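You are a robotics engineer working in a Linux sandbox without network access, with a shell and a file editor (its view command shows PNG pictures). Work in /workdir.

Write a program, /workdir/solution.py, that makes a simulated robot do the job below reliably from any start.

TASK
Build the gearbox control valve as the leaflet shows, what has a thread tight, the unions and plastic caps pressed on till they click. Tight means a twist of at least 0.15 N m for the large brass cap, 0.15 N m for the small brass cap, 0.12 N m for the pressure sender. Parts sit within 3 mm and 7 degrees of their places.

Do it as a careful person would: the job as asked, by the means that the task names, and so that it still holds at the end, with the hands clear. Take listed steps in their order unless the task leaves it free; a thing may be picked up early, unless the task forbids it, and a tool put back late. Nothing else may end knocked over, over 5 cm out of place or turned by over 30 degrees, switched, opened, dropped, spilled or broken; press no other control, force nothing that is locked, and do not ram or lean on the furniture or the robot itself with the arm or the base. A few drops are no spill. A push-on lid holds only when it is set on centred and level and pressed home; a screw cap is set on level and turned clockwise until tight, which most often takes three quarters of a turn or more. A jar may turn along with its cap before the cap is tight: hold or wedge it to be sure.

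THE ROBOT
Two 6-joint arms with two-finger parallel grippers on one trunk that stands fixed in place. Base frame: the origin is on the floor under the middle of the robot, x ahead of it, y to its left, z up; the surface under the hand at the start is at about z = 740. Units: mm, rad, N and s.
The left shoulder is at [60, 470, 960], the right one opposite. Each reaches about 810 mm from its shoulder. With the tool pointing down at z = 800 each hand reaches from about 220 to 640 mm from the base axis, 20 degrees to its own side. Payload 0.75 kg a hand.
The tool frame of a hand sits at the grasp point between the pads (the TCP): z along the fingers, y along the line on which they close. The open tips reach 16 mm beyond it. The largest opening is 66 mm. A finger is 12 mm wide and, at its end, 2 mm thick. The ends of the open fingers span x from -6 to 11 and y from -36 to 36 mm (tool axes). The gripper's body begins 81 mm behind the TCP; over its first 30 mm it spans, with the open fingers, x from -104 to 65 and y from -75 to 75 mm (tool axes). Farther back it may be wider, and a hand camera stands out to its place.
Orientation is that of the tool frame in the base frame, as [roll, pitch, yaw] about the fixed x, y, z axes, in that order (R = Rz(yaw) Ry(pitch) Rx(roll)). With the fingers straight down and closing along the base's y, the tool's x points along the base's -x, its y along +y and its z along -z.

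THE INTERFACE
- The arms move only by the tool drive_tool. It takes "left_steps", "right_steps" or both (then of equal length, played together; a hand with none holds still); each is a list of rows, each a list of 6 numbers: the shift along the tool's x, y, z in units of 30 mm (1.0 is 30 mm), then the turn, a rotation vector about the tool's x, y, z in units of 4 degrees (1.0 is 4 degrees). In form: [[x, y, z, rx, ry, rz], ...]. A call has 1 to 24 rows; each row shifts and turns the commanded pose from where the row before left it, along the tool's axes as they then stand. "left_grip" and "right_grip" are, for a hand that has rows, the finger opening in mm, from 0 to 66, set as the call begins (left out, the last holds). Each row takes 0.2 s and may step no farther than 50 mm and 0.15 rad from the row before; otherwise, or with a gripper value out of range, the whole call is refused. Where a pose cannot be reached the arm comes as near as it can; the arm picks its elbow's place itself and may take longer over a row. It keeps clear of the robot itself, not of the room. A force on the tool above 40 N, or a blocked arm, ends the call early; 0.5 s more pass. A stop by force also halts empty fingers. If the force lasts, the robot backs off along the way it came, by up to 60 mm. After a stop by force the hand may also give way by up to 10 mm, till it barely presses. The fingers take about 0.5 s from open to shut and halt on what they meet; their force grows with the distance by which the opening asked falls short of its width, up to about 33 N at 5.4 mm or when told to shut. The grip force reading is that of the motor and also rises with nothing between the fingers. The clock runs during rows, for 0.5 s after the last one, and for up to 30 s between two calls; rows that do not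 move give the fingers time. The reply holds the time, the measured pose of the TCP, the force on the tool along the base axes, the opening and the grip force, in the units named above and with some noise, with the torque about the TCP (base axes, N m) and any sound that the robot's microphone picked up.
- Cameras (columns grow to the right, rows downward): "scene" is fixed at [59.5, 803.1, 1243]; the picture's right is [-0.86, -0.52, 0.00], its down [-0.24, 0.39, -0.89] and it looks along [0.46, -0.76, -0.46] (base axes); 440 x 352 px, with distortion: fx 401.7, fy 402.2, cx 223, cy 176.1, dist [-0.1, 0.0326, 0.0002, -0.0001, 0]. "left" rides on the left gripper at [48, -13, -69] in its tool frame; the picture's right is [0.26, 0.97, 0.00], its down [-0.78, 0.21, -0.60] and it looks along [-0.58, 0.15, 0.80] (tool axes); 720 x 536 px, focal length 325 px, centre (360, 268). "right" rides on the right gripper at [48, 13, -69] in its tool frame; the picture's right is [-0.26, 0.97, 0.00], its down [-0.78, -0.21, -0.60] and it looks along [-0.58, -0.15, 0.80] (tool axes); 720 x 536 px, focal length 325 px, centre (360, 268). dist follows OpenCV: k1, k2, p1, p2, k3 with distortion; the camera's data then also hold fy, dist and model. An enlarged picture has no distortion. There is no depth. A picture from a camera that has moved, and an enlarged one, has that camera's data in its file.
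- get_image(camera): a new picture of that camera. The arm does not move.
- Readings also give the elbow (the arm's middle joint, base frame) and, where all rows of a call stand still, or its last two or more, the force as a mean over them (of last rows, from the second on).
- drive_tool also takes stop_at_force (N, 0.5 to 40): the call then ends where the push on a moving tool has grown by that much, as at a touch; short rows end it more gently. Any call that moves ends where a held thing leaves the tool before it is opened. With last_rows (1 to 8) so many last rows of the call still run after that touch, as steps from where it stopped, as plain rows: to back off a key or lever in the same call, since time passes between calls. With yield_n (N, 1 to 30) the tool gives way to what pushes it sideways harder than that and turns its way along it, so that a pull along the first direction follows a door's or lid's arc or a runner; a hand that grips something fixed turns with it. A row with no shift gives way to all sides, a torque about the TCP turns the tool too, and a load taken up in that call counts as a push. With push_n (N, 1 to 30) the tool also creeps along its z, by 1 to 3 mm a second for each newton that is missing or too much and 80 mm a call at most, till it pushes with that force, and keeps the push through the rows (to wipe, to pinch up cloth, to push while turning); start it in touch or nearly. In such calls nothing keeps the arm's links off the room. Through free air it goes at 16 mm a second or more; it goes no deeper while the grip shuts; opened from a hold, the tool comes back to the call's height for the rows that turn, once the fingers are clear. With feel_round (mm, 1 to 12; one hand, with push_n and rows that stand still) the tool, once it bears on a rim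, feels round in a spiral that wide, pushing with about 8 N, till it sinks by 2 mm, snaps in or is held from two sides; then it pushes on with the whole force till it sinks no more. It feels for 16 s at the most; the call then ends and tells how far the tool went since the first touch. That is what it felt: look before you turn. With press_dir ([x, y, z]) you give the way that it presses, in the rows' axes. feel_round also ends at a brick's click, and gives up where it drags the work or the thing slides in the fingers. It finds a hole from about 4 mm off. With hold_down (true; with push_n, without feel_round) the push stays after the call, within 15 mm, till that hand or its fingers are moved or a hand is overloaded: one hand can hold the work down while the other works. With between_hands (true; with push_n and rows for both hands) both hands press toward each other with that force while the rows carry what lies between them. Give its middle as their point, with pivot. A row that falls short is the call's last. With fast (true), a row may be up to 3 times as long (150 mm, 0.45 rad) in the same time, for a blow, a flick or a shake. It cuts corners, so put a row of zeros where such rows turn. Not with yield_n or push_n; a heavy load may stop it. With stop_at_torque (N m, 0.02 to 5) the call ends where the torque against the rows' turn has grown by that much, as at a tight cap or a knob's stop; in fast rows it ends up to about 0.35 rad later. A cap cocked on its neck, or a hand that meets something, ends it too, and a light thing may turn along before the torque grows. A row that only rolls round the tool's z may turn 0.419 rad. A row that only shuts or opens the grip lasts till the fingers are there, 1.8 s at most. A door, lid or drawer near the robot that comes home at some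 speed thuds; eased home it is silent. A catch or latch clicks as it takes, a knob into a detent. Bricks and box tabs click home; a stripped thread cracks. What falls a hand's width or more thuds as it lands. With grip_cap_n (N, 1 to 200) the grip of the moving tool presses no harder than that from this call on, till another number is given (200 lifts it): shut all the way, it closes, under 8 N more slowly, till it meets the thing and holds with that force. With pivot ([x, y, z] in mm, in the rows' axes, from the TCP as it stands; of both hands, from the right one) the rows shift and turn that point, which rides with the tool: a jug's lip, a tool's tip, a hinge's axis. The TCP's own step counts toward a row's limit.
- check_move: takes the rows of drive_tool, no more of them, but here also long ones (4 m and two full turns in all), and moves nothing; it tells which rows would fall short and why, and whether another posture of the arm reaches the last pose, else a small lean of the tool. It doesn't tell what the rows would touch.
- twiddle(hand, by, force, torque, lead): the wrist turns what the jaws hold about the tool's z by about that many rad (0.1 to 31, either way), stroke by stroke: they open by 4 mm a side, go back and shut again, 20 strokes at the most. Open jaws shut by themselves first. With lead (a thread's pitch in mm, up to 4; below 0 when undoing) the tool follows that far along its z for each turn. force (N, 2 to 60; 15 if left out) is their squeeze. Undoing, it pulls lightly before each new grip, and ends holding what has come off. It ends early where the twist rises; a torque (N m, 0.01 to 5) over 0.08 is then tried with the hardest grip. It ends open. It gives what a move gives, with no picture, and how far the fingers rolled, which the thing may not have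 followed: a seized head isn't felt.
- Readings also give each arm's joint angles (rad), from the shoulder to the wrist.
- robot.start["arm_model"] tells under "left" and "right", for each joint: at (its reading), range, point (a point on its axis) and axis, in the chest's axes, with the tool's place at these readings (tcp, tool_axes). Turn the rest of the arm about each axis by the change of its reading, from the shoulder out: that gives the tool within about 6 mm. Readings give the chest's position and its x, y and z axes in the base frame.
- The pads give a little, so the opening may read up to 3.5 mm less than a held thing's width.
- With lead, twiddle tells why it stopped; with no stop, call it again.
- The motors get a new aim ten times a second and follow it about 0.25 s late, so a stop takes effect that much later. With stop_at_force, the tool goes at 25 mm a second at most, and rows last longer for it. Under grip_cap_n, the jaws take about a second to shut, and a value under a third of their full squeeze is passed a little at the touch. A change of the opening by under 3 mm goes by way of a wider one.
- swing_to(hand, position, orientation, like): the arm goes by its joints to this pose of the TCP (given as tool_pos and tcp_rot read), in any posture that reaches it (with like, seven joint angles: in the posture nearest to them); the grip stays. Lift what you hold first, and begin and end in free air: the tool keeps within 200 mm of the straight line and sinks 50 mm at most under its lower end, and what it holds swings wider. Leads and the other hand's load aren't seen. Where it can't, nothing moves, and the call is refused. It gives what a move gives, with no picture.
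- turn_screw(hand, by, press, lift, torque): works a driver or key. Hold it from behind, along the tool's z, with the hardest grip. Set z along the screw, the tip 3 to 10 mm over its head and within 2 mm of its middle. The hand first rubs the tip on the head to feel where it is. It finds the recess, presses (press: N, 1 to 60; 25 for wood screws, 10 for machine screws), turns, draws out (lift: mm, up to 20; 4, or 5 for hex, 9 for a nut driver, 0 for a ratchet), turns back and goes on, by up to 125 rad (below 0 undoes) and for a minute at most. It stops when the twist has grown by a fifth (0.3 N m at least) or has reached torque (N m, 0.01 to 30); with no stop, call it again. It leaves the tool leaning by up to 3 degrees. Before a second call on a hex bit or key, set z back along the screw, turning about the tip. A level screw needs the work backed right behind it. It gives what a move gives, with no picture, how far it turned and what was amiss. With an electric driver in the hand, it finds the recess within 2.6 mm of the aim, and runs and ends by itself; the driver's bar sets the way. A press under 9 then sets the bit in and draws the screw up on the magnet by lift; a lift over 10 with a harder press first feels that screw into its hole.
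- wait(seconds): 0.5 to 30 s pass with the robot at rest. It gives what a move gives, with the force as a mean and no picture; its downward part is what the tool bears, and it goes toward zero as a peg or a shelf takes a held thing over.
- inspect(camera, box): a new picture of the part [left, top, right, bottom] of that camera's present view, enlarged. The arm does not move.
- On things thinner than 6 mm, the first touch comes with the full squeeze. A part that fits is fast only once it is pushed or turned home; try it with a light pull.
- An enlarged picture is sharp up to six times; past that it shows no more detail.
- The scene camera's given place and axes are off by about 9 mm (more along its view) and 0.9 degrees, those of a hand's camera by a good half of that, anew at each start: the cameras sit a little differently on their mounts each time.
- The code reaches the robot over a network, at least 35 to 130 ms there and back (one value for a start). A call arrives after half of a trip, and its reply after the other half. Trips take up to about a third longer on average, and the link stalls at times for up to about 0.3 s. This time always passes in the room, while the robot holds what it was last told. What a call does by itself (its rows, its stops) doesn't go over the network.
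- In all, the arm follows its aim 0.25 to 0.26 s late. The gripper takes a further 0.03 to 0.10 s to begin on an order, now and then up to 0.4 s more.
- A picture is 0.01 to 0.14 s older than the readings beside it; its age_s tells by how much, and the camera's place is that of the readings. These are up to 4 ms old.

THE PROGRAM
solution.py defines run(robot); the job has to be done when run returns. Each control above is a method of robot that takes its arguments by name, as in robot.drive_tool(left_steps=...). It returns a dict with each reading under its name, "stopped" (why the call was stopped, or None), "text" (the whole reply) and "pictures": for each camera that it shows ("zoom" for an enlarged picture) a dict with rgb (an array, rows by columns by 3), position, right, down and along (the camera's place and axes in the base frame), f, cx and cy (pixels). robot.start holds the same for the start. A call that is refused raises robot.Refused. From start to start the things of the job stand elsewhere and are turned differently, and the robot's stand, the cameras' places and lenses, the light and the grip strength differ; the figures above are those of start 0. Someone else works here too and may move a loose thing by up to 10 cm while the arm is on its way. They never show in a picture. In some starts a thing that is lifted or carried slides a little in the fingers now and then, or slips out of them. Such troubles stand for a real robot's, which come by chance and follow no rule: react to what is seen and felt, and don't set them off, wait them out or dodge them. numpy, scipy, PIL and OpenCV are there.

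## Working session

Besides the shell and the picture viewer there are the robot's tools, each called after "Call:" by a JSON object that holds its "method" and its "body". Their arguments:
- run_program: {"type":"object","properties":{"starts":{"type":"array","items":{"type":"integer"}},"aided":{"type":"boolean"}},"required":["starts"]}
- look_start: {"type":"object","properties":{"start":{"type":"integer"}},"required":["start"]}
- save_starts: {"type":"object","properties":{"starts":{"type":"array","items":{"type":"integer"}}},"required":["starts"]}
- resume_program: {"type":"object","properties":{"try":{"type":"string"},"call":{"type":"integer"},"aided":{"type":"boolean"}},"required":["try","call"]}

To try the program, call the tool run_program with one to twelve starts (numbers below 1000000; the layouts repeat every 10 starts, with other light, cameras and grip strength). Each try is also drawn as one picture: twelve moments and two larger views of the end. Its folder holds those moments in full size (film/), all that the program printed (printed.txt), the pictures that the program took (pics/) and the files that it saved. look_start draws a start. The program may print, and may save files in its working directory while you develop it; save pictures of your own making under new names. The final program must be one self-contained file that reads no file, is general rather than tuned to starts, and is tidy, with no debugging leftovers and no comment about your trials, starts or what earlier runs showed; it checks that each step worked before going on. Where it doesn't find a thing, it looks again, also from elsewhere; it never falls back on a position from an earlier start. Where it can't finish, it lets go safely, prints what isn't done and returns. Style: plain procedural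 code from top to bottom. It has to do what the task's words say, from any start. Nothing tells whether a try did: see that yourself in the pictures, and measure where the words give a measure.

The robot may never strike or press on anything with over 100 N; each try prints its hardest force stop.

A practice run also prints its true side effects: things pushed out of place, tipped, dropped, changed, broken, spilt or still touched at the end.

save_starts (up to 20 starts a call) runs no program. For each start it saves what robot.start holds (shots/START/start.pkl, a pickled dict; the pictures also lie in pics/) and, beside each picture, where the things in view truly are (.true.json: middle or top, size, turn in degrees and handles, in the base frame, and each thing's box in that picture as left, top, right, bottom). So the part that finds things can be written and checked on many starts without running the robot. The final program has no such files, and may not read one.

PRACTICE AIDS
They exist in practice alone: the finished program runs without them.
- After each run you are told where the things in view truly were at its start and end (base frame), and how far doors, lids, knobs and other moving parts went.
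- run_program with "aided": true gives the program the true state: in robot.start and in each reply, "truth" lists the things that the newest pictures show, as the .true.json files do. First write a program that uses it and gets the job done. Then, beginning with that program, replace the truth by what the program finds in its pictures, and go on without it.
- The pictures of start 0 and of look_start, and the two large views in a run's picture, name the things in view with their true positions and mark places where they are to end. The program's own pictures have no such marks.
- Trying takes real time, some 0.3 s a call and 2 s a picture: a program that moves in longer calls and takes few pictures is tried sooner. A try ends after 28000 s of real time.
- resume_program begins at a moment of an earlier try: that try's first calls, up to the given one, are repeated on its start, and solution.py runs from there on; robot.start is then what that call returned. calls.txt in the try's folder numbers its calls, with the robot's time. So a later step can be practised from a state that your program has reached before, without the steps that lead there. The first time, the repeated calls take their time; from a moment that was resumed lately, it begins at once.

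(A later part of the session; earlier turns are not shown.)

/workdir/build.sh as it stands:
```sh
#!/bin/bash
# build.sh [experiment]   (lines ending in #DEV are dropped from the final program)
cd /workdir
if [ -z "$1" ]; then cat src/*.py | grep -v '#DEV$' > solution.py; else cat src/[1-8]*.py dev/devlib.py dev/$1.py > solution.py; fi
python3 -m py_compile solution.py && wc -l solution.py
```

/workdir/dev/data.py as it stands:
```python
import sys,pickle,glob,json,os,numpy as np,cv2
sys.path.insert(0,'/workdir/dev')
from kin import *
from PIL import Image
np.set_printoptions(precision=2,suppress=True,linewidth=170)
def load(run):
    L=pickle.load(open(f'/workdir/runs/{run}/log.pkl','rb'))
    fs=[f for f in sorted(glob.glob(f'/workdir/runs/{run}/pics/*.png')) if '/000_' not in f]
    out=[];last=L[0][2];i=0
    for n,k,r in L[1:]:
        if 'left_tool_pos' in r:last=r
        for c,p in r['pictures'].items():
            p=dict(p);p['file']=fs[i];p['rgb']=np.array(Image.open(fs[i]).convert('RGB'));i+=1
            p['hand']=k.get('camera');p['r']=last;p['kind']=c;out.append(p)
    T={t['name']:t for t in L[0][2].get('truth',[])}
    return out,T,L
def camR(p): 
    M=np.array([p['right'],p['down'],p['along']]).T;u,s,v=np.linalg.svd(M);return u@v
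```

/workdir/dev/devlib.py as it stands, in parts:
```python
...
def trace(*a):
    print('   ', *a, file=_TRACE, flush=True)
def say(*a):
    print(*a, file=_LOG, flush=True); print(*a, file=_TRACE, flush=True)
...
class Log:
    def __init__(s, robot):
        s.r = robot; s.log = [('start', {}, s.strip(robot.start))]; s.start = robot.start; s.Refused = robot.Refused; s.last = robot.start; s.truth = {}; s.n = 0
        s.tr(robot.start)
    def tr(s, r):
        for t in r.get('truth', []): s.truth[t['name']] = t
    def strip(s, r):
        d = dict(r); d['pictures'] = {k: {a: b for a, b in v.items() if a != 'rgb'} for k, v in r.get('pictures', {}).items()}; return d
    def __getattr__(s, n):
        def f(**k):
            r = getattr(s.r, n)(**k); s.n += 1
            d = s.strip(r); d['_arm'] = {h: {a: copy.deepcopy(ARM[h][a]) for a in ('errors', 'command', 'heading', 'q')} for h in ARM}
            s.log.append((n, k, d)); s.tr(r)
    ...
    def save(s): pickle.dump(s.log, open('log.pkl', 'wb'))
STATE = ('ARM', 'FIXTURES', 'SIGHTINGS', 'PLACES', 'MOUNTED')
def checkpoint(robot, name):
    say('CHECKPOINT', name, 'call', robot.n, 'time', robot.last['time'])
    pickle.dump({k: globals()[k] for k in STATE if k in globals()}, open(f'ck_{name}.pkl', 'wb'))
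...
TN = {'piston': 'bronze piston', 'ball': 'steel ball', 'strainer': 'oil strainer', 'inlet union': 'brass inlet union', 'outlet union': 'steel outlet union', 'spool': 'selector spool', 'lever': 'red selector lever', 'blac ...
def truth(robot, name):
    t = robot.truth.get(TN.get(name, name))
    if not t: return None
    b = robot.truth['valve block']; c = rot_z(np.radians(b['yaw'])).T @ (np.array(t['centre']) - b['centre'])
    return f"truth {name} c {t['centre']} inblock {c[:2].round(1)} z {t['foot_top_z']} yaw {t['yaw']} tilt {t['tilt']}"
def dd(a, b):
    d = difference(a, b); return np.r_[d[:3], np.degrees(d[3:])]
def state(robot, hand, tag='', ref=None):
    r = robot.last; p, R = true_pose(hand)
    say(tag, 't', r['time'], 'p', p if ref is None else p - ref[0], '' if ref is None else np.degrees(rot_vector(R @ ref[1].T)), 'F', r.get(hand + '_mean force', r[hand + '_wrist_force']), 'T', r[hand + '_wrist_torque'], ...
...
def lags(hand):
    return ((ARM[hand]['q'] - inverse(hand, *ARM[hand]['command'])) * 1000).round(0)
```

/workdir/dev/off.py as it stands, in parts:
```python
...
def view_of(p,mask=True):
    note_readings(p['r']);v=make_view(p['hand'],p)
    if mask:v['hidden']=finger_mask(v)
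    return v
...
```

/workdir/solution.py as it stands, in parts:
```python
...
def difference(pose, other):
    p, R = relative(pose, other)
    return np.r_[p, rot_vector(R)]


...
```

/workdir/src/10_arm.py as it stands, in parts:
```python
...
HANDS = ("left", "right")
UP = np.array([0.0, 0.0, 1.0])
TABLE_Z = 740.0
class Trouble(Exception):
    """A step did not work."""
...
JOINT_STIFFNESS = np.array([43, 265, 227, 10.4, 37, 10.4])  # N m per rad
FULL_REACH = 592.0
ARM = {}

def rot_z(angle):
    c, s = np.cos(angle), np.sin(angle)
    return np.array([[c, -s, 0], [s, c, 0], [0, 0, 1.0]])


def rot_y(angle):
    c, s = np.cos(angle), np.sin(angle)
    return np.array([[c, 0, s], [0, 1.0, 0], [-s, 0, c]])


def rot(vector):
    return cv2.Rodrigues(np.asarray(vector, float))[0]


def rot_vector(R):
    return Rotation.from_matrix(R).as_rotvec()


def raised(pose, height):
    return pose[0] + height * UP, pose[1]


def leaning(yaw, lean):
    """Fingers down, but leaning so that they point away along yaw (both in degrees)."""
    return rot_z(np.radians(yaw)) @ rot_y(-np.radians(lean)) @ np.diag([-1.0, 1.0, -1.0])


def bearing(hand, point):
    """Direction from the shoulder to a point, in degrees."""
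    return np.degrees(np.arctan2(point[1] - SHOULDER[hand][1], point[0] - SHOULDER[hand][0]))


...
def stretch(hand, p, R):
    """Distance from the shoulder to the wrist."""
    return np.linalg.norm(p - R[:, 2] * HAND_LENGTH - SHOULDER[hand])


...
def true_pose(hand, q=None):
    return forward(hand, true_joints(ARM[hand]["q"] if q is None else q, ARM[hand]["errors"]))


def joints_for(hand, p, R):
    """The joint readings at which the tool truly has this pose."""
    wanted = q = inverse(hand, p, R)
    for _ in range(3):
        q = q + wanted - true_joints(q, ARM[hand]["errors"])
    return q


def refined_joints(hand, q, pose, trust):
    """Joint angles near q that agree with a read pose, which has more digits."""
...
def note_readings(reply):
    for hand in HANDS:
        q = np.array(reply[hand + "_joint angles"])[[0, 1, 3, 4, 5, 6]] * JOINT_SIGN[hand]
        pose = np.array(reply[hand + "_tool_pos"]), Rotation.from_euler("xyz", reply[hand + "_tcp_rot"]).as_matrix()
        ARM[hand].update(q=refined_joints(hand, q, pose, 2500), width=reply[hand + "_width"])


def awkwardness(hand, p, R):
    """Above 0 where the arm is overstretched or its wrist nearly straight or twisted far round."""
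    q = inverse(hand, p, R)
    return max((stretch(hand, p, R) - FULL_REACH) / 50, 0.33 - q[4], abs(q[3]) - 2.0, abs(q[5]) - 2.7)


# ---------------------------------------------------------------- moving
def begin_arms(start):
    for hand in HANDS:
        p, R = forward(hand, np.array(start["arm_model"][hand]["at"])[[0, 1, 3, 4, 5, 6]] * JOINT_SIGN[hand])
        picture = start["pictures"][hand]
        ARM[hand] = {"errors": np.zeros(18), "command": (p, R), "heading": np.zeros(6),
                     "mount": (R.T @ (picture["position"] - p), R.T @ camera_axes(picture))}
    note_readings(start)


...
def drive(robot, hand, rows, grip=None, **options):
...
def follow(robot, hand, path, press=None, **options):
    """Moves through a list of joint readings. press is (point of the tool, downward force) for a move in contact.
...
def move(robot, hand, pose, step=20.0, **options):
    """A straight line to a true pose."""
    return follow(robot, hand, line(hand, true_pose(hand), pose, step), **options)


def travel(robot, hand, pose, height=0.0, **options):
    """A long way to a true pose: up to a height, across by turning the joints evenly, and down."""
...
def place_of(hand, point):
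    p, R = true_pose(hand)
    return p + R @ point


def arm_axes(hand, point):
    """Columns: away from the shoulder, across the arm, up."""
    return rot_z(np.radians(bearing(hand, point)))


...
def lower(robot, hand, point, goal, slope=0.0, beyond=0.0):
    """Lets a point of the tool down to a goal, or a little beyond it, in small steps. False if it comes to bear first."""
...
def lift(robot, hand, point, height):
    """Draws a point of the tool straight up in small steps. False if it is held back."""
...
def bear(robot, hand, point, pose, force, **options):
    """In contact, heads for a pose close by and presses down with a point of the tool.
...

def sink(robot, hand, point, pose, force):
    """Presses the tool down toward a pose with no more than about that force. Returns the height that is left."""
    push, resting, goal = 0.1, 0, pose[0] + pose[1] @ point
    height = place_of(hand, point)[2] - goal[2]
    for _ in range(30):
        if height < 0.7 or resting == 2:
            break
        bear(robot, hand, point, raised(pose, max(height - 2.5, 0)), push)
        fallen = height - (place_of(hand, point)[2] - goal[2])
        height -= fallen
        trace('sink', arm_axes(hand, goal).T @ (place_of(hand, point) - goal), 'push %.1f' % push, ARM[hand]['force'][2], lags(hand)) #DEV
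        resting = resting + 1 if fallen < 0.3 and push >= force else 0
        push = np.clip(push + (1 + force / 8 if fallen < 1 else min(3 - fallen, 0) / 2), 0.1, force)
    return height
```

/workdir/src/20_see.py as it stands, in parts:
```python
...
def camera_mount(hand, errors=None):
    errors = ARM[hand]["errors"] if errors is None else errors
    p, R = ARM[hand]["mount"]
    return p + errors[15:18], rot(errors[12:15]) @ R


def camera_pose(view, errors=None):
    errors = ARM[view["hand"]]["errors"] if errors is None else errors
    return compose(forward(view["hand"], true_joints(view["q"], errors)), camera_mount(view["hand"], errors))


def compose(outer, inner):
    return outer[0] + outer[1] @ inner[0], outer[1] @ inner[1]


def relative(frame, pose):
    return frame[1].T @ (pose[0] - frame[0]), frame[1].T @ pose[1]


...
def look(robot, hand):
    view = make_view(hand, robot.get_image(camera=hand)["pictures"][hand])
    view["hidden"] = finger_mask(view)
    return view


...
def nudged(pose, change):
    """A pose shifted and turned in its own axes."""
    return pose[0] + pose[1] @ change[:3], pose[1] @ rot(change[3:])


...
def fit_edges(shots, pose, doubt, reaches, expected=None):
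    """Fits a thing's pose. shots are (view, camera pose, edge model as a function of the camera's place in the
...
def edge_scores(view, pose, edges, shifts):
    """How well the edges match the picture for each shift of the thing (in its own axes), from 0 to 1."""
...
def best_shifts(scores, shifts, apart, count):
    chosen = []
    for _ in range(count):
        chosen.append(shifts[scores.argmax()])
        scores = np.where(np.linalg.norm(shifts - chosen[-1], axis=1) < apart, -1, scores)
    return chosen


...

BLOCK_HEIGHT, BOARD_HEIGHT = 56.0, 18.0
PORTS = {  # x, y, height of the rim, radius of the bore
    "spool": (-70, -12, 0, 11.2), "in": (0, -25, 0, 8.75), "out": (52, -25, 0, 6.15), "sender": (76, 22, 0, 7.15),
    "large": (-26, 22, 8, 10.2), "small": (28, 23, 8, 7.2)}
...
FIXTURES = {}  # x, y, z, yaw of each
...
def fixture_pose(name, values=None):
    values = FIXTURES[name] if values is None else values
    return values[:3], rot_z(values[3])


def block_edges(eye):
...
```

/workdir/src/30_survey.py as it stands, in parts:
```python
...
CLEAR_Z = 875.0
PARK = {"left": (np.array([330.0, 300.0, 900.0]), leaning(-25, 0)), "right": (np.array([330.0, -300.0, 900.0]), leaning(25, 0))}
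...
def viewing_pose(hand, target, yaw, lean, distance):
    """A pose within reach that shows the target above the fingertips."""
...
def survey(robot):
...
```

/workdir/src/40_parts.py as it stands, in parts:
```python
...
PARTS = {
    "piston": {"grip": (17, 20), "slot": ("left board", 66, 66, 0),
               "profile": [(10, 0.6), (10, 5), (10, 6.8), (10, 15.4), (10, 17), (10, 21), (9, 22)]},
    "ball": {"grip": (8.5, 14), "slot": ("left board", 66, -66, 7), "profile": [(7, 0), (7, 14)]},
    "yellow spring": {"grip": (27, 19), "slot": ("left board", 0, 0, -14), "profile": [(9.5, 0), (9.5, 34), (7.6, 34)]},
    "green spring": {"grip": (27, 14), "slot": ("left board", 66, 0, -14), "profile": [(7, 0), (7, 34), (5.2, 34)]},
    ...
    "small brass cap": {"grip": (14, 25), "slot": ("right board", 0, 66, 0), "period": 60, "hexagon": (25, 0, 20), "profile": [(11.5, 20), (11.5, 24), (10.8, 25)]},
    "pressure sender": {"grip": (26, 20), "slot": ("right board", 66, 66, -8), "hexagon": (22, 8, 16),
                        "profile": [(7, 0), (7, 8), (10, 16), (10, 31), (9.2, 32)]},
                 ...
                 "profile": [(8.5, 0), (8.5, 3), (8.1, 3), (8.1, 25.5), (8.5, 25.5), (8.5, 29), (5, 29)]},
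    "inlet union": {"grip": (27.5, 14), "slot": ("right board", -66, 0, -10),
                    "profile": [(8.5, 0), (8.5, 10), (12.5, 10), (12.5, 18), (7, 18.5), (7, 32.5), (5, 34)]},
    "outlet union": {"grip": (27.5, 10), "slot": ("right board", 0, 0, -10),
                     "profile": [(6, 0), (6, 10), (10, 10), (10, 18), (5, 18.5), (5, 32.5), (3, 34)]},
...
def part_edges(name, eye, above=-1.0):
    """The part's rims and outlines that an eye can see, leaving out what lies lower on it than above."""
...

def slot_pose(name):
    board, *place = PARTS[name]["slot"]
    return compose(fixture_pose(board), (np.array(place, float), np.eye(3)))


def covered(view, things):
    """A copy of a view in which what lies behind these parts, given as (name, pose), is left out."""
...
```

```bash
cd /workdir && python3 - <<'E'
import re
s=open('src/10_arm.py').read()
s=s.replace('FULL_REACH = 592.0\nARM = {}','FULL_REACH = 582.0\nARM = {}\nSOUNDS = []')
s=s.replace('''        ARM[hand].update(q=refined_joints(hand, q, pose, 2500), width=reply[hand + "_width"])
''','''        ARM[hand].update(q=refined_joints(hand, q, pose, 2500), width=reply[hand + "_width"])
    if reply.get("heard"):
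        SOUNDS.append(str(reply["heard"]))


def clicks():
    """How many catches have been heard to take, less those heard to come loose again."""
    return sum(sound.count("snap") + sound.count("click") - sound.count("pop") for sound in SOUNDS)
''')
s=s.replace('''"heading": np.zeros(6),
                     "mount"''','''"heading": np.zeros(6), "held": None,
                     "mount"''')
i=s.index('def sink(')
s=s[:i]+'''def sink(robot, hand, point, pose, force):
    """Presses the tool down toward a pose with no more than about that force, or till something clicks.
    Returns the height that is left."""
    push, resting, fallen, goal, heard = 0.1, 0, 0.0, pose[0] + pose[1] @ point, clicks()
    height = place_of(hand, point)[2] - goal[2]
    for _ in range(30):
        if height < 0.7 or resting == 2 or clicks() > heard:
            break
        if fallen > 1.5 and height > 7:
            follow(robot, hand, [joints_for(hand, *raised(pose, height - 5))], press=(point, push))
        else:
            bear(robot, hand, point, raised(pose, max(height - 2.5, 0)), push)
        fallen = height - (place_of(hand, point)[2] - goal[2])
        height -= fallen
        trace('sink', arm_axes(hand, goal).T @ (place_of(hand, point) - goal), 'push %.1f' % push, ARM[hand]['force'][2], lags(hand), np.degrees(rot_vector(true_pose(hand)[1] @ pose[1].T))) #DEV
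        resting = resting + 1 if fallen < 0.3 and push >= force else 0
        push = np.clip(push + (1 + push / 4 if fallen < 1 else min(3 - fallen, 0) / 2), 0.1, force)
    return height
'''
open('src/10_arm.py','w').write(s)
s=open('src/20_see.py').read()
s=s.replace('BLOCK_HEIGHT, BOARD_HEIGHT = 56.0, 18.0','BLOCK_HEIGHT, BOARD_HEIGHT = 55.0, 18.0')
open('src/20_see.py','w').write(s)
s=open('src/40_parts.py').read()
s=s.replace('"grip": (8.5, 14)','"grip": (9.5, 14)').replace('"grip": (26, 20)','"grip": (27, 20)').replace('"grip": (27.5, 14)','"grip": (28, 14)').replace('"grip": (27.5, 10)','"grip": (28, 10)')
s=s.replace('''def slot_pose(name):''','''def part_height(name):
    return PARTS[name]["profile"][-1][1]


def slot_pose(name):''')
open('src/40_parts.py','w').write(s)
E
cat > src/50_handle.py <<'E'


# ---------------------------------------------------------------- handling

PAD = np.array([2.5, 0.0, 11.0])
TIP_CORNERS = np.array([[8.55, 0.0, 16.0], [-1.6, 0.0, 16.0]])
MOST_LEAN = 40
PLACES = {}  # pose and floor height of the parts that stand elsewhere than in their slots


def yaw_of(R):
    return np.degrees(np.arctan2(R[1, 0], R[0, 0]))


def grip_pose(name, foot, yaw, lean):
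    R = leaning(yaw, lean)
    return foot + PARTS[name]["grip"][0] * UP - R @ PAD, R


def carrying_height(name):
    return max(CLEAR_Z, 850 + PARTS[name]["grip"][0])


def hold_still(robot, hand, rows, **options):
    return drive(robot, hand, [[0.0] * 6] * rows, **options)


def grip_strain(hand, name, foot, yaw, lean, sweep=0):
    """The awkwardness of holding a part at a place, above and beyond it, and of turning it either way by sweep."""
    beyond = arm_axes(hand, foot) @ [8, 0, 25]
    poses = [grip_pose(name, foot + shift, yaw + turn, lean) for shift, turn in ((beyond, 0), (0, -sweep), (0, 0), (0, sweep))]
    return max([0] + [awkwardness(hand, *pose) for pose in poses])


def grip_yaws(hand, name, pose):
    """The yaws in which the fingers can close on a part, the easiest first."""
    straight, period = bearing(hand, pose[0]), PARTS[name].get("period")
    if name == "lever":
        return yaw_of(pose[1]) + 90 + np.array([0, -10, 10, -20, 20])
    if period is None:
        return straight + np.array([0, -10, 10, -20, 20, -30, 30, -45, 45, -60, 60])
    first = (yaw_of(pose[1]) - straight + period / 2) % period - period / 2
    return straight + np.array(sorted(first + period * np.arange(-1, 2), key=abs))


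def plan_grip(hand, name, source, target, sweep=0):
    """How a hand can take a part and bring it to a target pose: the strain, the least lean, the yaws at both ends."""
    plans = []
    for lean in range(8, MOST_LEAN + 1, 2):
        takings = [(grip_strain(hand, name, source[0], yaw, lean), yaw) for yaw in grip_yaws(hand, name, source)]
        if name == "lever":
            turn = yaw_of(source[1].T @ target[1])
            plans += [(strain + grip_strain(hand, name, target[0], yaw + turn, lean), lean, yaw, yaw + turn) for strain, yaw in takings]
        else:
            yaws = bearing(hand, target[0]) + np.array([0, -10, 10, -20, 20, -30, 30])
            settings = [(grip_strain(hand, name, target[0], yaw, lean, sweep), yaw) for yaw in yaws]
            taking, setting = (min(choices, key=lambda choice: choice[0]) for choices in (takings, settings))
            plans.append((taking[0] + setting[0], lean, taking[1], setting[1]))
        if min(plan[0] for plan in plans) == 0:
            break
    return min(plans, key=lambda plan: plan[:2])


def part_shot(view, name, above):
    return view, camera_pose(view), lambda eye: part_edges(name, eye, above)


def locate(view, name, pose, above):
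    """Finds an upright part within some millimetres of a pose. Returns its pose and how well it matches."""
    camera = camera_pose(view)
    shifts = np.mgrid[-12:12.1:0.6, -12:12.1:0.6, 0:1].reshape(3, -1).T
    scores = edge_scores(view, relative(camera, pose), part_edges(name, relative(pose, camera)[0], above), shifts)
    fits = [fit_edges([part_shot(view, name, above)], nudged(pose, np.r_[shift, 0, 0, 0]), [2, 2, 0.5, 0.005, 0.005, 0.1], (3, 2, 2))
            for shift in best_shifts(scores, shifts, 1.5, 3)]
    return max(fits, key=lambda fit: fit[2])[:2]


def holds(hand, name):
    return -4.5 < ARM[hand]["width"] - PARTS[name]["grip"][1] < 1.8


def find_in_hand(view, name):
    """Finds the part between the fingers, also if it has slid or tipped there. Returns its pose in the tool's frame."""
    hand = view["hand"]
    held, camera = ARM[hand]["held"], camera_mount(hand)
    shots = [(view, camera, lambda eye: part_edges(name, eye))]
    best = fit_edges(shots, held, [1, 1, 1, 0.01, 0.01, 0.05], (5, 3, 2))
    slides = np.mgrid[-8:8.1:0.8, 0:1, -6:14.1:0.8].reshape(3, -1).T
    guesses = []
    for tip in np.radians(np.arange(-24, 25, 4)):
        pose = PAD + rot_y(tip) @ (held[0] - PAD), rot_y(tip) @ held[1]
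        scores = edge_scores(view, relative(camera, pose), part_edges(name, relative(pose, camera)[0]), slides @ pose[1])
        guesses.append((scores.max(), (pose[0] + slides[scores.argmax()], pose[1])))
    fits = [fit_edges(shots, pose, [1, 1, 1, 0.03, 0.03, 0.05], (5, 3, 2)) for _, pose in sorted(guesses, key=lambda guess: -guess[0])[:3]]
    slid = max(fits, key=lambda fit: fit[2])
    say('  in hand', dd(held, best[0]), round(best[1], 2), best[2], 'slid', dd(held, slid[0]), round(slid[1], 2), slid[2]) #DEV
    if slid[2] > 1.15 * best[2] + 5:
        best = slid
    if not holds(hand, name) or best[1] < 0.25:
        raise Trouble(f"the {name} is not seen between the fingers")
    ARM[hand]["held"] = best[0]
    return best[0]


def take(robot, hand, name, pose, floor, yaw, lean):
    """Picks up an upright part that stands about at a pose, sunk into a floor of that height or on it."""
    (height, width), above = PARTS[name]["grip"], floor - pose[0][2] - 0.5
    travel(robot, hand, raised(grip_pose(name, pose[0], yaw, lean), 35), CLEAR_Z, grip=width + 18, rest=2)
    far = look(robot, hand)
    seen, share = locate(far, name, pose, above)
    say('  seen', dd(pose, seen), round(share, 2), truth(robot, name)) #DEV
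    if share < 0.4:
        raise Trouble(f"the {name} is not where it was")
    if "period" in PARTS[name] or name == "lever":
        yaw += yaw_of(pose[1].T @ seen[1])
    grip = grip_pose(name, seen[0], yaw, lean)
    move(robot, hand, raised(grip, 18), step=9)
    move(robot, hand, raised(grip, 8), step=5)
    first = seen #DEV
    shots = [part_shot(view, name, above) for view in (far, look(robot, hand))]
    seen, share = fit_edges(shots, seen, [2, 2, 1.5, 0.003, 0.003, 0.1], (5, 3, 2))[:2]
    say('  seen twice', dd(first, seen), round(share, 2)) #DEV
    lower(robot, hand, PAD, seen[0] + height * UP, beyond=-0.8)
    hold_still(robot, hand, 4, grip=0)
    state(robot, hand, '  shut', grip_pose(name, seen[0], yaw, lean)) #DEV
    if not holds(hand, name):
        hold_still(robot, hand, 3, grip=width + 14)
        raise Trouble(f"the fingers did not close well on the {name}")
    held = ARM[hand]["held"] = relative(true_pose(hand), seen)
    held[0][1] -= (held[0] + height * held[1][:, 2])[1]
    if not lift(robot, hand, held[0], above + 4):
        let_go(robot, hand, name)
        raise Trouble(f"the {name} does not come up")


def holding_pose(held, foot, yaw):
    """The tool's pose that brings the held part upright with its foot at a place."""
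    axis = held[1][:, 2]
    R = leaning(yaw, np.degrees(np.arctan2(-axis[0], -axis[2])))
    R = rot(np.cross(R @ axis, UP)) @ R
    return foot - R @ held[0], R


def let_go(robot, hand, name):
    bear(robot, hand, ARM[hand]["held"][0], true_pose(hand), 0)
    hold_still(robot, hand, 3, grip=PARTS[name]["grip"][1] + 12)
    ARM[hand]["held"] = None


def stand_on_table(robot, hand, name, foot, yaw):
    travel(robot, hand, holding_pose(ARM[hand]["held"], foot + 22 * UP, yaw), carrying_height(name), rest=2)
    held = find_in_hand(look(robot, hand), name)
    say('  carried', truth(robot, name)) #DEV
    move(robot, hand, holding_pose(held, foot + 8 * UP, yaw), step=7)
    lower(robot, hand, held[0], foot - 8 * UP)
    p, R = compose(true_pose(hand), held)
    say('  stood', p - foot, ARM[hand]['force']) #DEV
    PLACES[name] = (np.r_[p[:2], TABLE_Z], rot_z(np.radians(yaw_of(R)))), TABLE_Z
    let_go(robot, hand, name)
    move(robot, hand, raised(true_pose(hand), 24), step=6)
E
cat > src/60_mount.py <<'E'


# ---------------------------------------------------------------- mounting
# Heights are those of a part's foot above the block's top: where it meets its port, and where it ends.

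MOUNTS = {  # port, meets, ends, how; in the leaflet's order
    "piston": ("large", 8, -36, "drop"), "ball": ("small", 6, -28, "drop"),
    "yellow spring": ("large", 8, -14, "drop"), "green spring": ("small", 8, -14, "drop"),
    "large brass cap": ("large", 8, 0, "screw"), "small brass cap": ("small", 8, 0, "screw"),
    "pressure sender": ("sender", 0, -8, "screw"), "strainer": ("in", 0, -40, "drop"),
    "inlet union": ("in", 0, -10, "click"), "outlet union": ("out", 0, -10, "click"),
    "yellow dust cap": ("in", 24, 9, "click"), "blue dust cap": ("out", 24, 9, "click"),
    "spool": ("spool", 0, -32, "set"), "lever": ("spool", 29, 5, "set"), "black cap": ("spool", 29, 17, "click")}
MOUNTED = []
THREAD_TURN, THREAD_PITCH = 1440, 1.5  # degrees from the start of a thread to its seat; mm
APPROACH_SLOPE = 0.7  # coming down toward the shoulder, all joints keep sliding one way and the arm is at its most exact
TRIAL_OFFSETS = ((0.4, 0), (0.4, 0), (1.8, 0), (0.6, 1.2), (0.6, -1.2), (-1, 0), (3, 0), (1.5, 2.2), (1.5, -2.2))
TABLE_SPOTS = [np.array([330.0, y, TABLE_Z]) for y in range(-40, -221, -30)]


def mount_pose(name, height=None, block=None):
    port, _, end, _ = MOUNTS[name]
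    place = np.array([*PORTS[port][:2], end if height is None else height], float)
    return compose(fixture_pose("block") if block is None else block, (place, np.eye(3)))


def rim_height(name):
    return PORTS[MOUNTS[name][0]][2]


def stands_out(name):
    return MOUNTS[name][2] + part_height(name) > 10


def find_block(view, others):
    """The block's pose as this picture shows it. others are (name, pose) of parts that hide it, besides the mounted ones."""
    free = covered(view, others + [(name, mount_pose(name)) for name in MOUNTED if stands_out(name)])
    camera, block = camera_pose(view), fixture_pose("block")
    shots = [(free, camera, block_edges)]
    fits = [fit_edges(shots, block, [1, 1, 1, 0.005, 0.005, 0.01], (5, 3, 2))]
    if fits[0][1] < 0.75:
        shifts = np.mgrid[-16:16.1:0.8, -16:16.1:0.8, 0:1].reshape(3, -1).T
        for turn in np.radians(np.arange(-6, 7, 2)):
            pose = nudged(block, np.array([0, 0, 0, 0, 0, turn]))
            scores = edge_scores(free, relative(camera, pose), block_edges(relative(pose, camera)[0]), shifts)
            guess = nudged(pose, np.r_[shifts[scores.argmax()], 0, 0, 0])
            fits.append(fit_edges(shots, guess, [2, 2, 1, 0.005, 0.005, 0.03], (7, 5, 3, 2)))
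    pose, share, count, _ = max(fits, key=lambda fit: fit[2])
    say('  block seen', dd(block, pose), round(share, 2), count, len(fits)) #DEV
    if share < 0.6 or count < 30:
        raise Trouble("the block is not where it was")
    FIXTURES["block"] = np.r_[pose[0][:2], block[0][2], np.radians(yaw_of(pose[1]))]
    return pose


def sweep_of(name):
    """How far the hand turns either way in a screwing stroke, in degrees. Only a round head may do with less than 30."""
    if MOUNTS[name][3] != "screw":
        return 0
    foot = mount_pose(name)[0]
    return 30 if "period" in PARTS[name] or grip_strain("left", name, foot, bearing("left", foot), MOST_LEAN - 4, 30) == 0 else 18


def whereabouts(name):
    return PLACES.get(name, (slot_pose(name), TABLE_Z + BOARD_HEIGHT))


def hand_over(robot, name, target):
    """The right hand stands a part on the table where the left one can take it."""
    source, floor = whereabouts(name)
    plans = []
    for foot in TABLE_SPOTS:
        spot = foot, rot_z(np.radians(bearing("left", foot)))
        right, left = plan_grip("right", name, source, spot), plan_grip("left", name, spot, target, sweep_of(name))
        plans.append((right[0] + left[0], left[1] + right[1] / 10, right, foot))
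    _, _, (_, lean, taking, setting), foot = min(plans, key=lambda plan: plan[:2])
    say('  right plan', foot, lean, round(taking), round(setting)) #DEV
    travel(robot, "left", PARK["left"], CLEAR_Z)
    take(robot, "right", name, source, floor, taking, lean)
    stand_on_table(robot, "right", name, foot, setting)
    travel(robot, "right", PARK["right"], CLEAR_Z)


def fetch(robot, name):
    """Gets a part into the left hand, the only one that reaches all ports. Returns the yaw in which to mount it."""
    target = mount_pose(name, max(MOUNTS[name][2], -10))
    if PARTS[name]["slot"][0] == "right board" and name not in PLACES:
        hand_over(robot, name, target)
    source, floor = whereabouts(name)
    strain, lean, taking, setting = plan_grip("left", name, source, target, sweep_of(name))
    say('  left plan', round(strain, 2), lean, round(taking), round(setting), sweep_of(name)) #DEV
    take(robot, "left", name, source, floor, taking, lean)
    return setting


def deepest(name, held):
    """The least height of the held part's foot at which the fingertips stay clear of the port's rim."""
    return rim_height(name) + 1.5 - ((TIP_CORNERS - held[0]) @ held[1][:, 2]).min()


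def enter(robot, name, yaw):
    """Brings the held part into its port or over its stem, trying round it till it goes.
    Returns the place where the part met the port, and the tool's yaw."""
    _, meets, _, how = MOUNTS[name]
    first = meets + (12 if name.endswith("brass cap") else 0)  # a brass cap first has to pass over its spring
    axes = arm_axes("left", mount_pose(name)[0])
    slant = axes @ [APPROACH_SLOPE, 0, 1]
    for attempt, (out, across) in enumerate(TRIAL_OFFSETS):
        above = holding_pose(ARM["left"]["held"], mount_pose(name, first)[0] + 16 * slant, yaw)
        travel(robot, "left", above, 0 if attempt else carrying_height(name), rest=2)
        view = look(robot, "left")
        held = find_in_hand(view, name)
        say('  carried', truth(robot, name), 'stretch', round(stretch('left', *above))) #DEV
        block = find_block(view, [(name, compose(true_pose("left"), held))])
        mouth = mount_pose(name, meets, block)[0]
        if name == "lever":
            yaw += yaw_of(held[1].T @ holding_pose(held, mouth, yaw)[1].T @ block[1])
        aim = mouth + axes @ [out, across, first - meets]
        move(robot, "left", holding_pose(held, aim + 8 * slant, yaw), step=5)
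        lower(robot, "left", held[0], aim, APPROACH_SLOPE, beyond=0.5)
        at = axes.T @ (place_of("left", held[0]) - mouth) #DEV
        depth = min(4, meets - deepest(name, held)) if how == "drop" else 4
        left = sink(robot, "left", held[0], holding_pose(held, mouth + axes @ [out - 0.4, across, -depth], yaw), 4)
        say('  enter from', at, 'to', axes.T @ (place_of("left", held[0]) - mouth), round(depth, 1)) #DEV
        if left < (3.2 if how == "screw" else 2) or not lift(robot, "left", held[0], first - meets + 3):
            return mouth, yaw
    raise Trouble(f"the {name} does not go in")


def slide_down(robot, name, mouth, yaw):
    """Takes a part that has entered down as far as the fingers can go, and lets go. A catch is left for the fingertips."""
    _, meets, end, how = MOUNTS[name]
    held = ARM["left"]["held"]
    height = {"drop": max(end, deepest(name, held) + 1.5), "click": end + 4, "set": end - 1}[how]
    foot = np.r_[place_of("left", held[0])[:2], mouth[2] + height - meets]
    left = sink(robot, "left", held[0], holding_pose(held, foot, yaw), 4)
    say('  slid, left', round(left, 1), np.degrees(compose(true_pose('left'), held)[1][:2, 2])) #DEV
    let_go(robot, "left", name)


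def twist(robot, centre, start, angles, force=0.0, **options):
    """Turns the tool clockwise from a start pose about the upright axis through centre. Returns the twist felt."""
    turns = [rot_z(-np.radians(angle)) for angle in angles]
    path = [joints_for("left", centre + R @ (start[0] - centre), R @ start[1]) for R in turns]
    reply = follow(robot, "left", path, press=(start[1].T @ (centre - start[0]), force), rest=0, **options)
    if reply["stopped"]:
        raise Trouble(f"the hand was stopped while screwing: {reply['stopped']}")
    return ARM["left"]["torque"][2]


def screw_in(robot, name, mouth, yaw):
    """Turns the part in stroke by stroke, and in small steps near its seat, till it is tight: the twist rises well
    above that of the free thread, or stays high while the fingers slip on a round head."""
    held, sweep, width = ARM["left"]["held"], sweep_of(name), PARTS[name]["grip"][1]
    centre = np.r_[mouth[:2], place_of("left", held[0])[2]]
    loose = [twist(robot, centre, true_pose("left"), np.linspace(0, sweep, 6)[1:], 3)]
    centre[2] = place_of("left", held[0])[2]
    bear(robot, "left", held[0], true_pose("left"), -3)
    say('  pull', (place_of('left', held[0]) - centre).round(1), round(centre[2] - mouth[2], 1), ARM['left']['force'][2]) #DEV
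    if place_of("left", held[0])[2] > centre[2] + 2.2:
        raise Trouble(f"the thread of the {name} does not take")
    ARM["left"]["held"] = None
    MOUNTED.append(name)
    turned, careful_from, firm = sweep, THREAD_TURN - 60, []
    while turned < THREAD_TURN + 500:
        ready = holding_pose(held, centre, yaw + sweep)
        twist(robot, centre, ready, np.r_[[2 * sweep] * 2, np.linspace(2 * sweep, 0, sweep // 4 + 2)], grip=width + 12)
        p, R = true_pose("left")
        start = p + R[:, 1] * (R[:, 1] @ (centre - p)), R
        quick = np.clip(careful_from - turned, 0, 2 * sweep)
        felt = twist(robot, centre, start, np.r_[0, 0, np.linspace(0, quick, int(quick / 7.6) + 2)], grip=0)
        trace('stroke', turned, 'Tz', felt, 'at start', arm_axes('left', centre).T @ (p + R @ held[0] - centre), 'end', arm_axes('left', centre).T @ (place_of('left', held[0]) - centre), ARM['left']['width'], ARM['left']['force']) #DEV
        if not holds("left", name):
            say('  poor grip', ARM['left']['width']) #DEV
        if felt - np.median(loose) > 0.25:
            careful_from = turned
        elif quick:
            loose.append(felt)
        for angle in np.arange(quick + 4, 2 * sweep + 1, 4):
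            firm.append(twist(robot, centre, start, [angle]) - np.median(loose))
            if turned + angle > THREAD_TURN - 25 and firm[-1] > 0.36 or len(firm) > 40 and np.mean(firm[-22:]) > 0.13:
                say('  tight at', turned + angle, 'loose', np.median(loose), np.array(firm)) #DEV
                ARM["left"]["held"] = held
                let_go(robot, "left", name)
                return
        turned += 2 * sweep
        centre[2] -= THREAD_PITCH * 2 * sweep / 360 * (turned < THREAD_TURN)
    say('  not tight', np.median(loose), np.array(firm)) #DEV
    hold_still(robot, "left", 3, grip=width + 12)
    raise Trouble(f"the {name} does not get tight")


def inspect_seat(robot, name):
    """Looks at a part from above. Returns the block's pose and how far the part stands above its end."""
    foot = mount_pose(name, max(MOUNTS[name][2], rim_height(name) - 10))[0]
    _, lean, _, yaw = plan_grip("left", "piston", (foot + 5 * UP, np.eye(3)), (foot, np.eye(3)))
    move(robot, "left", raised(true_pose("left"), 28), step=7, rest=2)
    view = look(robot, "left")
    block = find_block(view, [(name, mount_pose(name))] if stands_out(name) and name not in MOUNTED else [])
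    camera, pose = camera_pose(view), mount_pose(name, block=block)
    shifts = np.outer(np.arange(-16, 60, 0.5), UP)
    low = rim_height(name) - MOUNTS[name][2] + 0.5 if stands_out(name) else part_height(name) - 8
    scores = edge_scores(view, relative(camera, pose), part_edges(name, relative(pose, camera)[0], low), shifts)
    say('  seat', shifts[scores.argmax()][2], scores.max().round(2), 'at end', scores[28:37].max().round(2), truth(robot, name)) #DEV
    return block, shifts[scores.argmax()][2]


def press_top(robot, name, block, force):
    """Presses on a mounted part with the shut fingertips till it clicks, with that force at most."""
    top, R = mount_pose(name, MOUNTS[name][2] + part_height(name), block)[0], true_pose("left")[1]
    tip = TIP_CORNERS[0] - [1, 0, 0]
    pose = top - R @ tip, R
    move(robot, "left", raised(pose, 18), step=9, grip=0)
    move(robot, "left", raised(pose, 10), step=4)
    lower(robot, "left", tip, top, beyond=-1)
    left = sink(robot, "left", tip, raised(pose, -6), force)
    say('  pressed', arm_axes('left', top).T @ (place_of('left', tip) - top), ARM['left']['force'], SOUNDS[-2:]) #DEV
    move(robot, "left", raised(true_pose("left"), 10), step=5)


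def mount(robot, name):
    how, heard = MOUNTS[name][3], clicks()
    mouth, yaw = enter(robot, name, fetch(robot, name))
    if how == "screw":
        screw_in(robot, name, mouth, yaw)
    else:
        slide_down(robot, name, mouth, yaw)
        MOUNTED.append(name)
    block, height = inspect_seat(robot, name)
    for force in (12, 18, 24) if how == "click" else ():
        if clicks() <= heard:
            press_top(robot, name, block, force)
    if how == "click" and clicks() <= heard:
        raise Trouble(f"the {name} does not click")
E
python3 - <<'E'
s=open('/workdir/src/60_mount.py').read()
s=s.replace('''    foot = mount_pose(name, max(MOUNTS[name][2], rim_height(name) - 10))[0]
    _, lean, _, yaw = plan_grip("left", "piston", (foot + 5 * UP, np.eye(3)), (foot, np.eye(3)))
''','')
s=s.replace('''[(name, mount_pose(name))] if stands_out(name) and name not in MOUNTED else [])''','[])')
open('/workdir/src/60_mount.py','w').write(s)
s=open('/workdir/dev/devlib.py').read()
s=s.replace('''        for t in r.get('truth', []): s.truth[t['name']] = t
''','''        for t in r.get('truth', []):
            o = s.anchor.get(t['name'])
            if o is None or t['name'] == TN.get(s.part, s.part): s.anchor[t['name']] = t
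            elif np.linalg.norm(np.subtract(o['centre'], t['centre'])) > 2.5 or abs(o['tilt'] - t['tilt']) > 3:
                say('MOVED call', s.n, t['name'], o['centre'], o['yaw'], o['tilt'], '->', t['centre'], t['yaw'], t['tilt']); s.anchor[t['name']] = t
            s.truth[t['name']] = t
''').replace("s.truth = {}; s.n = 0","s.truth = {}; s.n = 0; s.anchor = {}; s.part = ''")
s=s.replace("STATE = ('ARM', 'FIXTURES', 'SIGHTINGS', 'PLACES', 'MOUNTED')","STATE = ('ARM', 'FIXTURES', 'SIGHTINGS', 'PLACES', 'MOUNTED', 'SOUNDS')")
open('/workdir/dev/devlib.py','w').write(s)
E
cat > dev/e13.py <<'E'
import traceback
def main(robot):
    begin_arms(robot.start); survey(robot); checkpoint(robot, 'survey')
    for name in MOUNTS:
        robot.part = name
        for attempt in range(2):
            say('==', name, robot.n, robot.last['time'], 'cpu', round(_time.process_time()), 'wall', round(_time.time() - T0))
            try:
                mount(robot, name); break
            except Trouble as e:
                robot.get_image(camera='scene'); look(robot, 'left'); look(robot, 'right')
                say('TROUBLE', e, truth(robot, name), [ARM[h]['width'] for h in HANDS])
                try:
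                    if name in MOUNTED:
                        hold_still(robot, 'left', 3, grip=50); break
                    for h in HANDS:
                        if ARM[h]['held'] is not None and holds(h, name):
                            stand_on_table(robot, h, name, TABLE_SPOTS[0], bearing(h, TABLE_SPOTS[0]))
                        ARM[h]['held'] = None
                        travel(robot, h, PARK[h], CLEAR_Z)
                    robot.get_image(camera='scene')
                    t = robot.truth[TN.get(name, name)]; say('  now', truth(robot, name))
                    for h in HANDS:
                        c = np.array(t['centre'], float)
                        if (c[1] > 0) == (h == 'left'):
                            for yaw, lean, dist in ((0, 20, 220), (25, 10, 150)):
                                travel(robot, h, viewing_pose(h, c, yaw, lean, dist), CLEAR_Z, rest=2); look(robot, h)
                            travel(robot, h, PARK[h], CLEAR_Z)
                    if t['tilt'] > 10: break
                    z = t['foot_top_z'][0]
                    if abs(z - 740) < 2 or PARTS[name]['slot'][0] == 'left board':
                        p = np.r_[t['centre'][:2], z]; R = rot_z(np.radians(t['yaw']))
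                        if name == 'lever': p = p + R @ [0, 28, 0]
                        PLACES[name] = (p, R), 740 if abs(z - 740) < 2 else 758
                    else:
                        b = FIXTURES['right board']; b[3] = np.radians(t['yaw']); b[:2] += np.array(t['centre'][:2]) - slot_pose(name)[0][:2]
                except Trouble as e:
                    say('TROUBLE again', e); break
        robot.get_image(camera='scene'); say('  done', truth(robot, name))
        checkpoint(robot, name.replace(' ', '_'))
    travel(robot, 'left', PARK['left'], CLEAR_Z)
    say('END', MOUNTED, clicks(), SOUNDS, robot.last['time'], 'cpu', round(_time.process_time()), 'wall', round(_time.time() - T0))
T0 = _time.time()
E
./build.sh e13
```

```text
1385 solution.py
```

```bash
cd /workdir && python3 -m pyflakes solution.py 2>&1 | head; cat > dev/t2.py <<'E'
import sys; sys.path.insert(0,'/workdir/dev')
from off import *
import json,time
say=trace=print
def dd(a, b):
    d = difference(a, b); return np.r_[d[:3], np.degrees(d[3:])]
for s in range(10):
    T={t['name']:t for t in json.load(open(f'/workdir/shots/{s}/pics/000_scene.true.json'))['things']}
    b=T['valve block']; FIXTURES['block']=np.r_[b['centre'][:2],795,np.radians(b['yaw'])]
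    for bn,pn,n in (('left board','yellow spring','yellow spring'),('right board','steel outlet union','outlet union')):
        FIXTURES[bn]=np.r_[T[pn]['centre'][:2],758,np.radians(T[pn]['yaw'])]
    o=[]
    for name in MOUNTS:
        target = mount_pose(name, max(MOUNTS[name][2], -10))
        if PARTS[name]['slot'][0]=='left board':
            p=plan_grip('left',name,slot_pose(name),target); o.append('%s %.1f/%d'%(name[:3],p[0],p[1]))
        else:
            plans=[]
            for foot in TABLE_SPOTS:
                spot = foot, rot_z(np.radians(bearing("left", foot)))
                right, left = plan_grip("right", name, slot_pose(name), spot), plan_grip("left", name, spot, target, sweep_of(name))
                plans.append((right[0] + left[0], left[1] + right[1] / 10, right, left, foot))
            p=min(plans,key=lambda p:p[:2]); o.append('%s %.2f/R%d/L%d/s%d@%d'%(name[:3],p[0],p[2][1],p[3][1],sweep_of(name),p[4][1]))
    print(s,' '.join(o))
P,T,L=load('020_start4')
for k,v in pickle.load(open('/workdir/runs/020_start4/ck_spool.pkl','rb')).items():
    g=globals()[k]; g.clear(); (g.extend if isinstance(g, list) else g.update)(v)
p=[p for p in P if p['kind']=='left' and 20<p['r']['left_width']<21.5 and p['r']['time']>1391][0]
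print(p['file']); v=view_of(p)
g=grip_pose('black cap',np.zeros(3),-30,8); ARM['left']['held']=relative(g,(np.zeros(3),np.eye(3)))
t=time.time(); h=find_in_hand(v,'black cap'); print(time.time()-t)
ARM['left']['held']=(h[0]+[3,0,-5],rot_y(.2)@h[1]); h2=find_in_hand(v,'black cap'); print(dd(h,h2))
FIXTURES['block'][:2]+=[7,-9]; FIXTURES['block'][3]+=.05
t=time.time(); find_block(v,[('black cap',compose(true_pose('left'),h))]); print(time.time()-t)
E
time python3 dev/t2.py
```

```text
python3.13: No module named pyflakes
0 pis 0.0/8 bal 0.0/8 yel 0.0/8 gre 0.0/8 lar 0.00/R18/L8/s30@-40 sma 0.00/R8/L8/s30@-40 pre 0.00/R8/L14/s30@-40 str 0.0/8 inl 0.00/R8/L8/s0@-40 out 0.00/R8/L8/s0@-40 yel 0.00/R8/L8/s0@-40 blu 0.00/R8/L8/s0@-40 spo 0.0/8 lev 0.0/8 bla 0.0/8
1 pis 0.0/10 bal 0.0/12 yel 0.0/10 gre 0.0/14 lar 0.00/R24/L10/s30@-40 sma 0.00/R10/L14/s30@-40 pre 0.00/R8/L16/s30@-40 str 0.0/8 inl 0.00/R10/L8/s0@-40 out 0.00/R8/L8/s0@-40 yel 0.00/R8/L8/s0@-40 blu 0.00/R8/L8/s0@-40 spo 0.0/8 lev 0.0/8 bla 0.0/8
2 pis 0.0/12 bal 0.0/12 yel 0.0/12 gre 0.0/12 lar 0.00/R18/L12/s30@-40 sma 0.00/R8/L12/s30@-40 pre 0.00/R8/L14/s30@-40 str 0.0/8 inl 0.00/R8/L8/s0@-40 out 0.00/R8/L8/s0@-40 yel 0.00/R8/L8/s0@-40 blu 0.00/R8/L8/s0@-40 spo 0.0/8 lev 0.0/8 bla 0.0/8
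3 pis 0.0/8 bal 0.0/10 yel 0.0/8 gre 0.0/10 lar 0.00/R20/L8/s30@-40 sma 0.00/R8/L10/s30@-40 pre 0.00/R8/L20/s30@-40 str 0.0/8 inl 0.00/R8/L8/s0@-40 out 0.00/R8/L8/s0@-40 yel 0.00/R8/L8/s0@-40 blu 0.00/R8/L8/s0@-40 spo 0.0/8 lev 0.0/8 bla 0.0/8
4 pis 0.0/18 bal 0.0/26 yel 0.0/18 gre 0.0/26 lar 0.00/R28/L18/s30@-40 sma 0.00/R18/L28/s30@-40 pre 0.00/R10/L34/s18@-40 str 0.0/12 inl 0.00/R12/L12/s0@-40 out 0.00/R8/L20/s0@-40 yel 0.00/R8/L12/s0@-40 blu 0.00/R8/L20/s0@-40 spo 0.0/8 lev 0.0/8 bla 0.0/8
5 pis 0.0/8 bal 0.0/10 yel 0.0/8 gre 0.0/10 lar 0.00/R22/L8/s30@-40 sma 0.00/R12/L10/s30@-40 pre 0.00/R8/L20/s30@-40 str 0.0/8 inl 0.00/R8/L8/s0@-40 out 0.00/R8/L8/s0@-40 yel 0.00/R8/L8/s0@-40 blu 0.00/R8/L8/s0@-40 spo 0.0/8 lev 0.0/8 bla 0.0/8
6 pis 0.0/8 bal 0.0/22 yel 0.0/10 gre 0.0/22 lar 0.00/R22/L10/s30@-40 sma 0.00/R10/L22/s30@-40 pre 0.00/R8/L36/s30@-40 str 0.0/8 inl 0.00/R8/L10/s0@-40 out 0.00/R8/L22/s0@-40 yel 0.00/R8/L10/s0@-40 blu 0.00/R8/L22/s0@-40 spo 0.0/8 lev 0.0/8 bla 0.0/8
7 pis 0.0/24 bal 0.0/32 yel 0.0/24 gre 0.0/32 lar 0.00/R20/L24/s30@-40 sma 0.00/R8/L36/s30@-40 pre 0.00/R8/L40/s18@-40 str 0.0/16 inl 0.00/R8/L16/s0@-40 out 0.00/R8/L26/s0@-40 yel 0.00/R8/L18/s0@-40 blu 0.00/R8/L26/s0@-40 spo 0.0/12 lev 0.0/10 bla 0.0/10
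8 pis 0.0/26 bal 0.0/32 yel 0.0/26 gre 0.0/32 lar 0.00/R24/L26/s30@-40 sma 0.00/R14/L36/s30@-40 pre 0.00/R8/L40/s18@-40 str 0.0/16 inl 0.00/R10/L16/s0@-40 out 0.00/R8/L24/s0@-40 yel 0.00/R8/L18/s0@-40 blu 0.00/R8/L24/s0@-40 spo 0.0/14 lev 0.0/12 bla 0.0/14
9 pis 0.0/14 bal 0.0/26 yel 0.0/16 gre 0.0/26 lar 0.00/R22/L16/s30@-40 sma 0.00/R12/L26/s30@-40 pre 0.00/R8/L36/s18@-40 str 0.0/10 inl 0.00/R8/L12/s0@-40 out 0.00/R8/L22/s0@-40 yel 0.00/R8/L12/s0@-40 blu 0.00/R8/L22/s0@-40 spo 0.0/8 lev 0.0/8 bla 0.0/8
/workdir/runs/020_start4/pics/956_right.pngTraceback (most recent call last):
  File "/workdir/dev/t2.py", line 31, in <module>
    t=time.time(); h=find_in_hand(v,'black cap'); print(time.time()-t)
                     ~~~~~~~~~~~~^^^^^^^^^^^^^^^
  File "<string>", line 973, in find_in_hand
NameError: name 'say' is not defined

real	1m46.575s
user	1m34.165s
sys	0m0.803s
```

```bash
cd /workdir && sed -i "s|fs=\[f for f in sorted(glob.glob(f'/workdir/runs/{run}/pics/\*.png')) if|fs=[f for f in sorted(glob.glob(f'/workdir/runs/{run}/pics/*.png'),key=lambda f:int(os.path.basename(f).split('_')[0])) if|" dev/data.py && cat >> dev/off.py <<'E'
say=print
def trace(*a): pass
def dd(a, b):
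    d = difference(a, b); return np.r_[d[:3], np.degrees(d[3:])]
def restore(path):
    for k, v in pickle.load(open(path, 'rb')).items():
        g = globals()[k]; g.clear(); (g.extend if isinstance(g, list) else g.update)(v)
E
sed -n '/== ball/,/enter from/p' runs/020_start8/dev.txt | cut -c1-200; ls runs/020_start8/pics | sort -n | grep png | sed -n '20,34p' | tr '\n' ' '
```

```text
== ball 99 171.9
  left plan 0 28 -53 -38
  seen [ 1.22  1.99 -0.39  0.    0.   -4.33] 0.96 truth ball c [440.0, 311.0, 772.0] inblock [-190.8 -181.8] z [765.0, 779.0] yaw -92.0 tilt 0
  seen twice [ 0.34  0.03 -0.22 -0.    0.    0.12] 0.83
  shut t 184.7 p [-0.    0.86 -1.08] [ 0.01 -0.02 -0.5 ] F [-5.71, 1.45, 3.23] T [-0.03, 0.07, 0.04] w 12.9 32.7 
  in hand [ 0.52  0.97 -0.27 -0.04  0.02 -0.  ] 1.0 truth ball c [609.0, 51.0, 821.0] inblock [32.1 33.8] z [814.0, 828.0] yaw -76.0 tilt 1
  block seen [0.4  0.06 0.27 0.14 0.03 0.14] 0.93 122
  enter from [ 0.29 -0.45  1.97] to [ 0.31 -0.6   1.99]
045_right.png 048_right.png 051_right.png 054_right.png 056_right.png 059_right.png 063_left.png 069_left.png 077_left.png 078_zoom.png 092_left.png 120_left.png 123_left.png 129_left.png 135_left.png 
```

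```bash
cd /workdir && python3 - <<'E'
from PIL import Image
import numpy as np
a=Image.open('runs/020_start8/pics/123_left.png').convert('RGB').rotate(180); b=Image.open('runs/020_start8/pics/129_left.png').convert('RGB').rotate(180); c=Image.open('runs/020_start8/pics/135_left.png').convert('RGB').rotate(180)
W=Image.new('RGB',(1500,536))
for i,im in enumerate((a,b,c)):
    im=Image.fromarray((255*(np.array(im)/255)**.7).astype('u1'))
    W.paste(im.crop((230,130,480,398)).resize((500,536),Image.LANCZOS),(500*i,0))
W.save('m.png')
E
```

```text
(no output)
```

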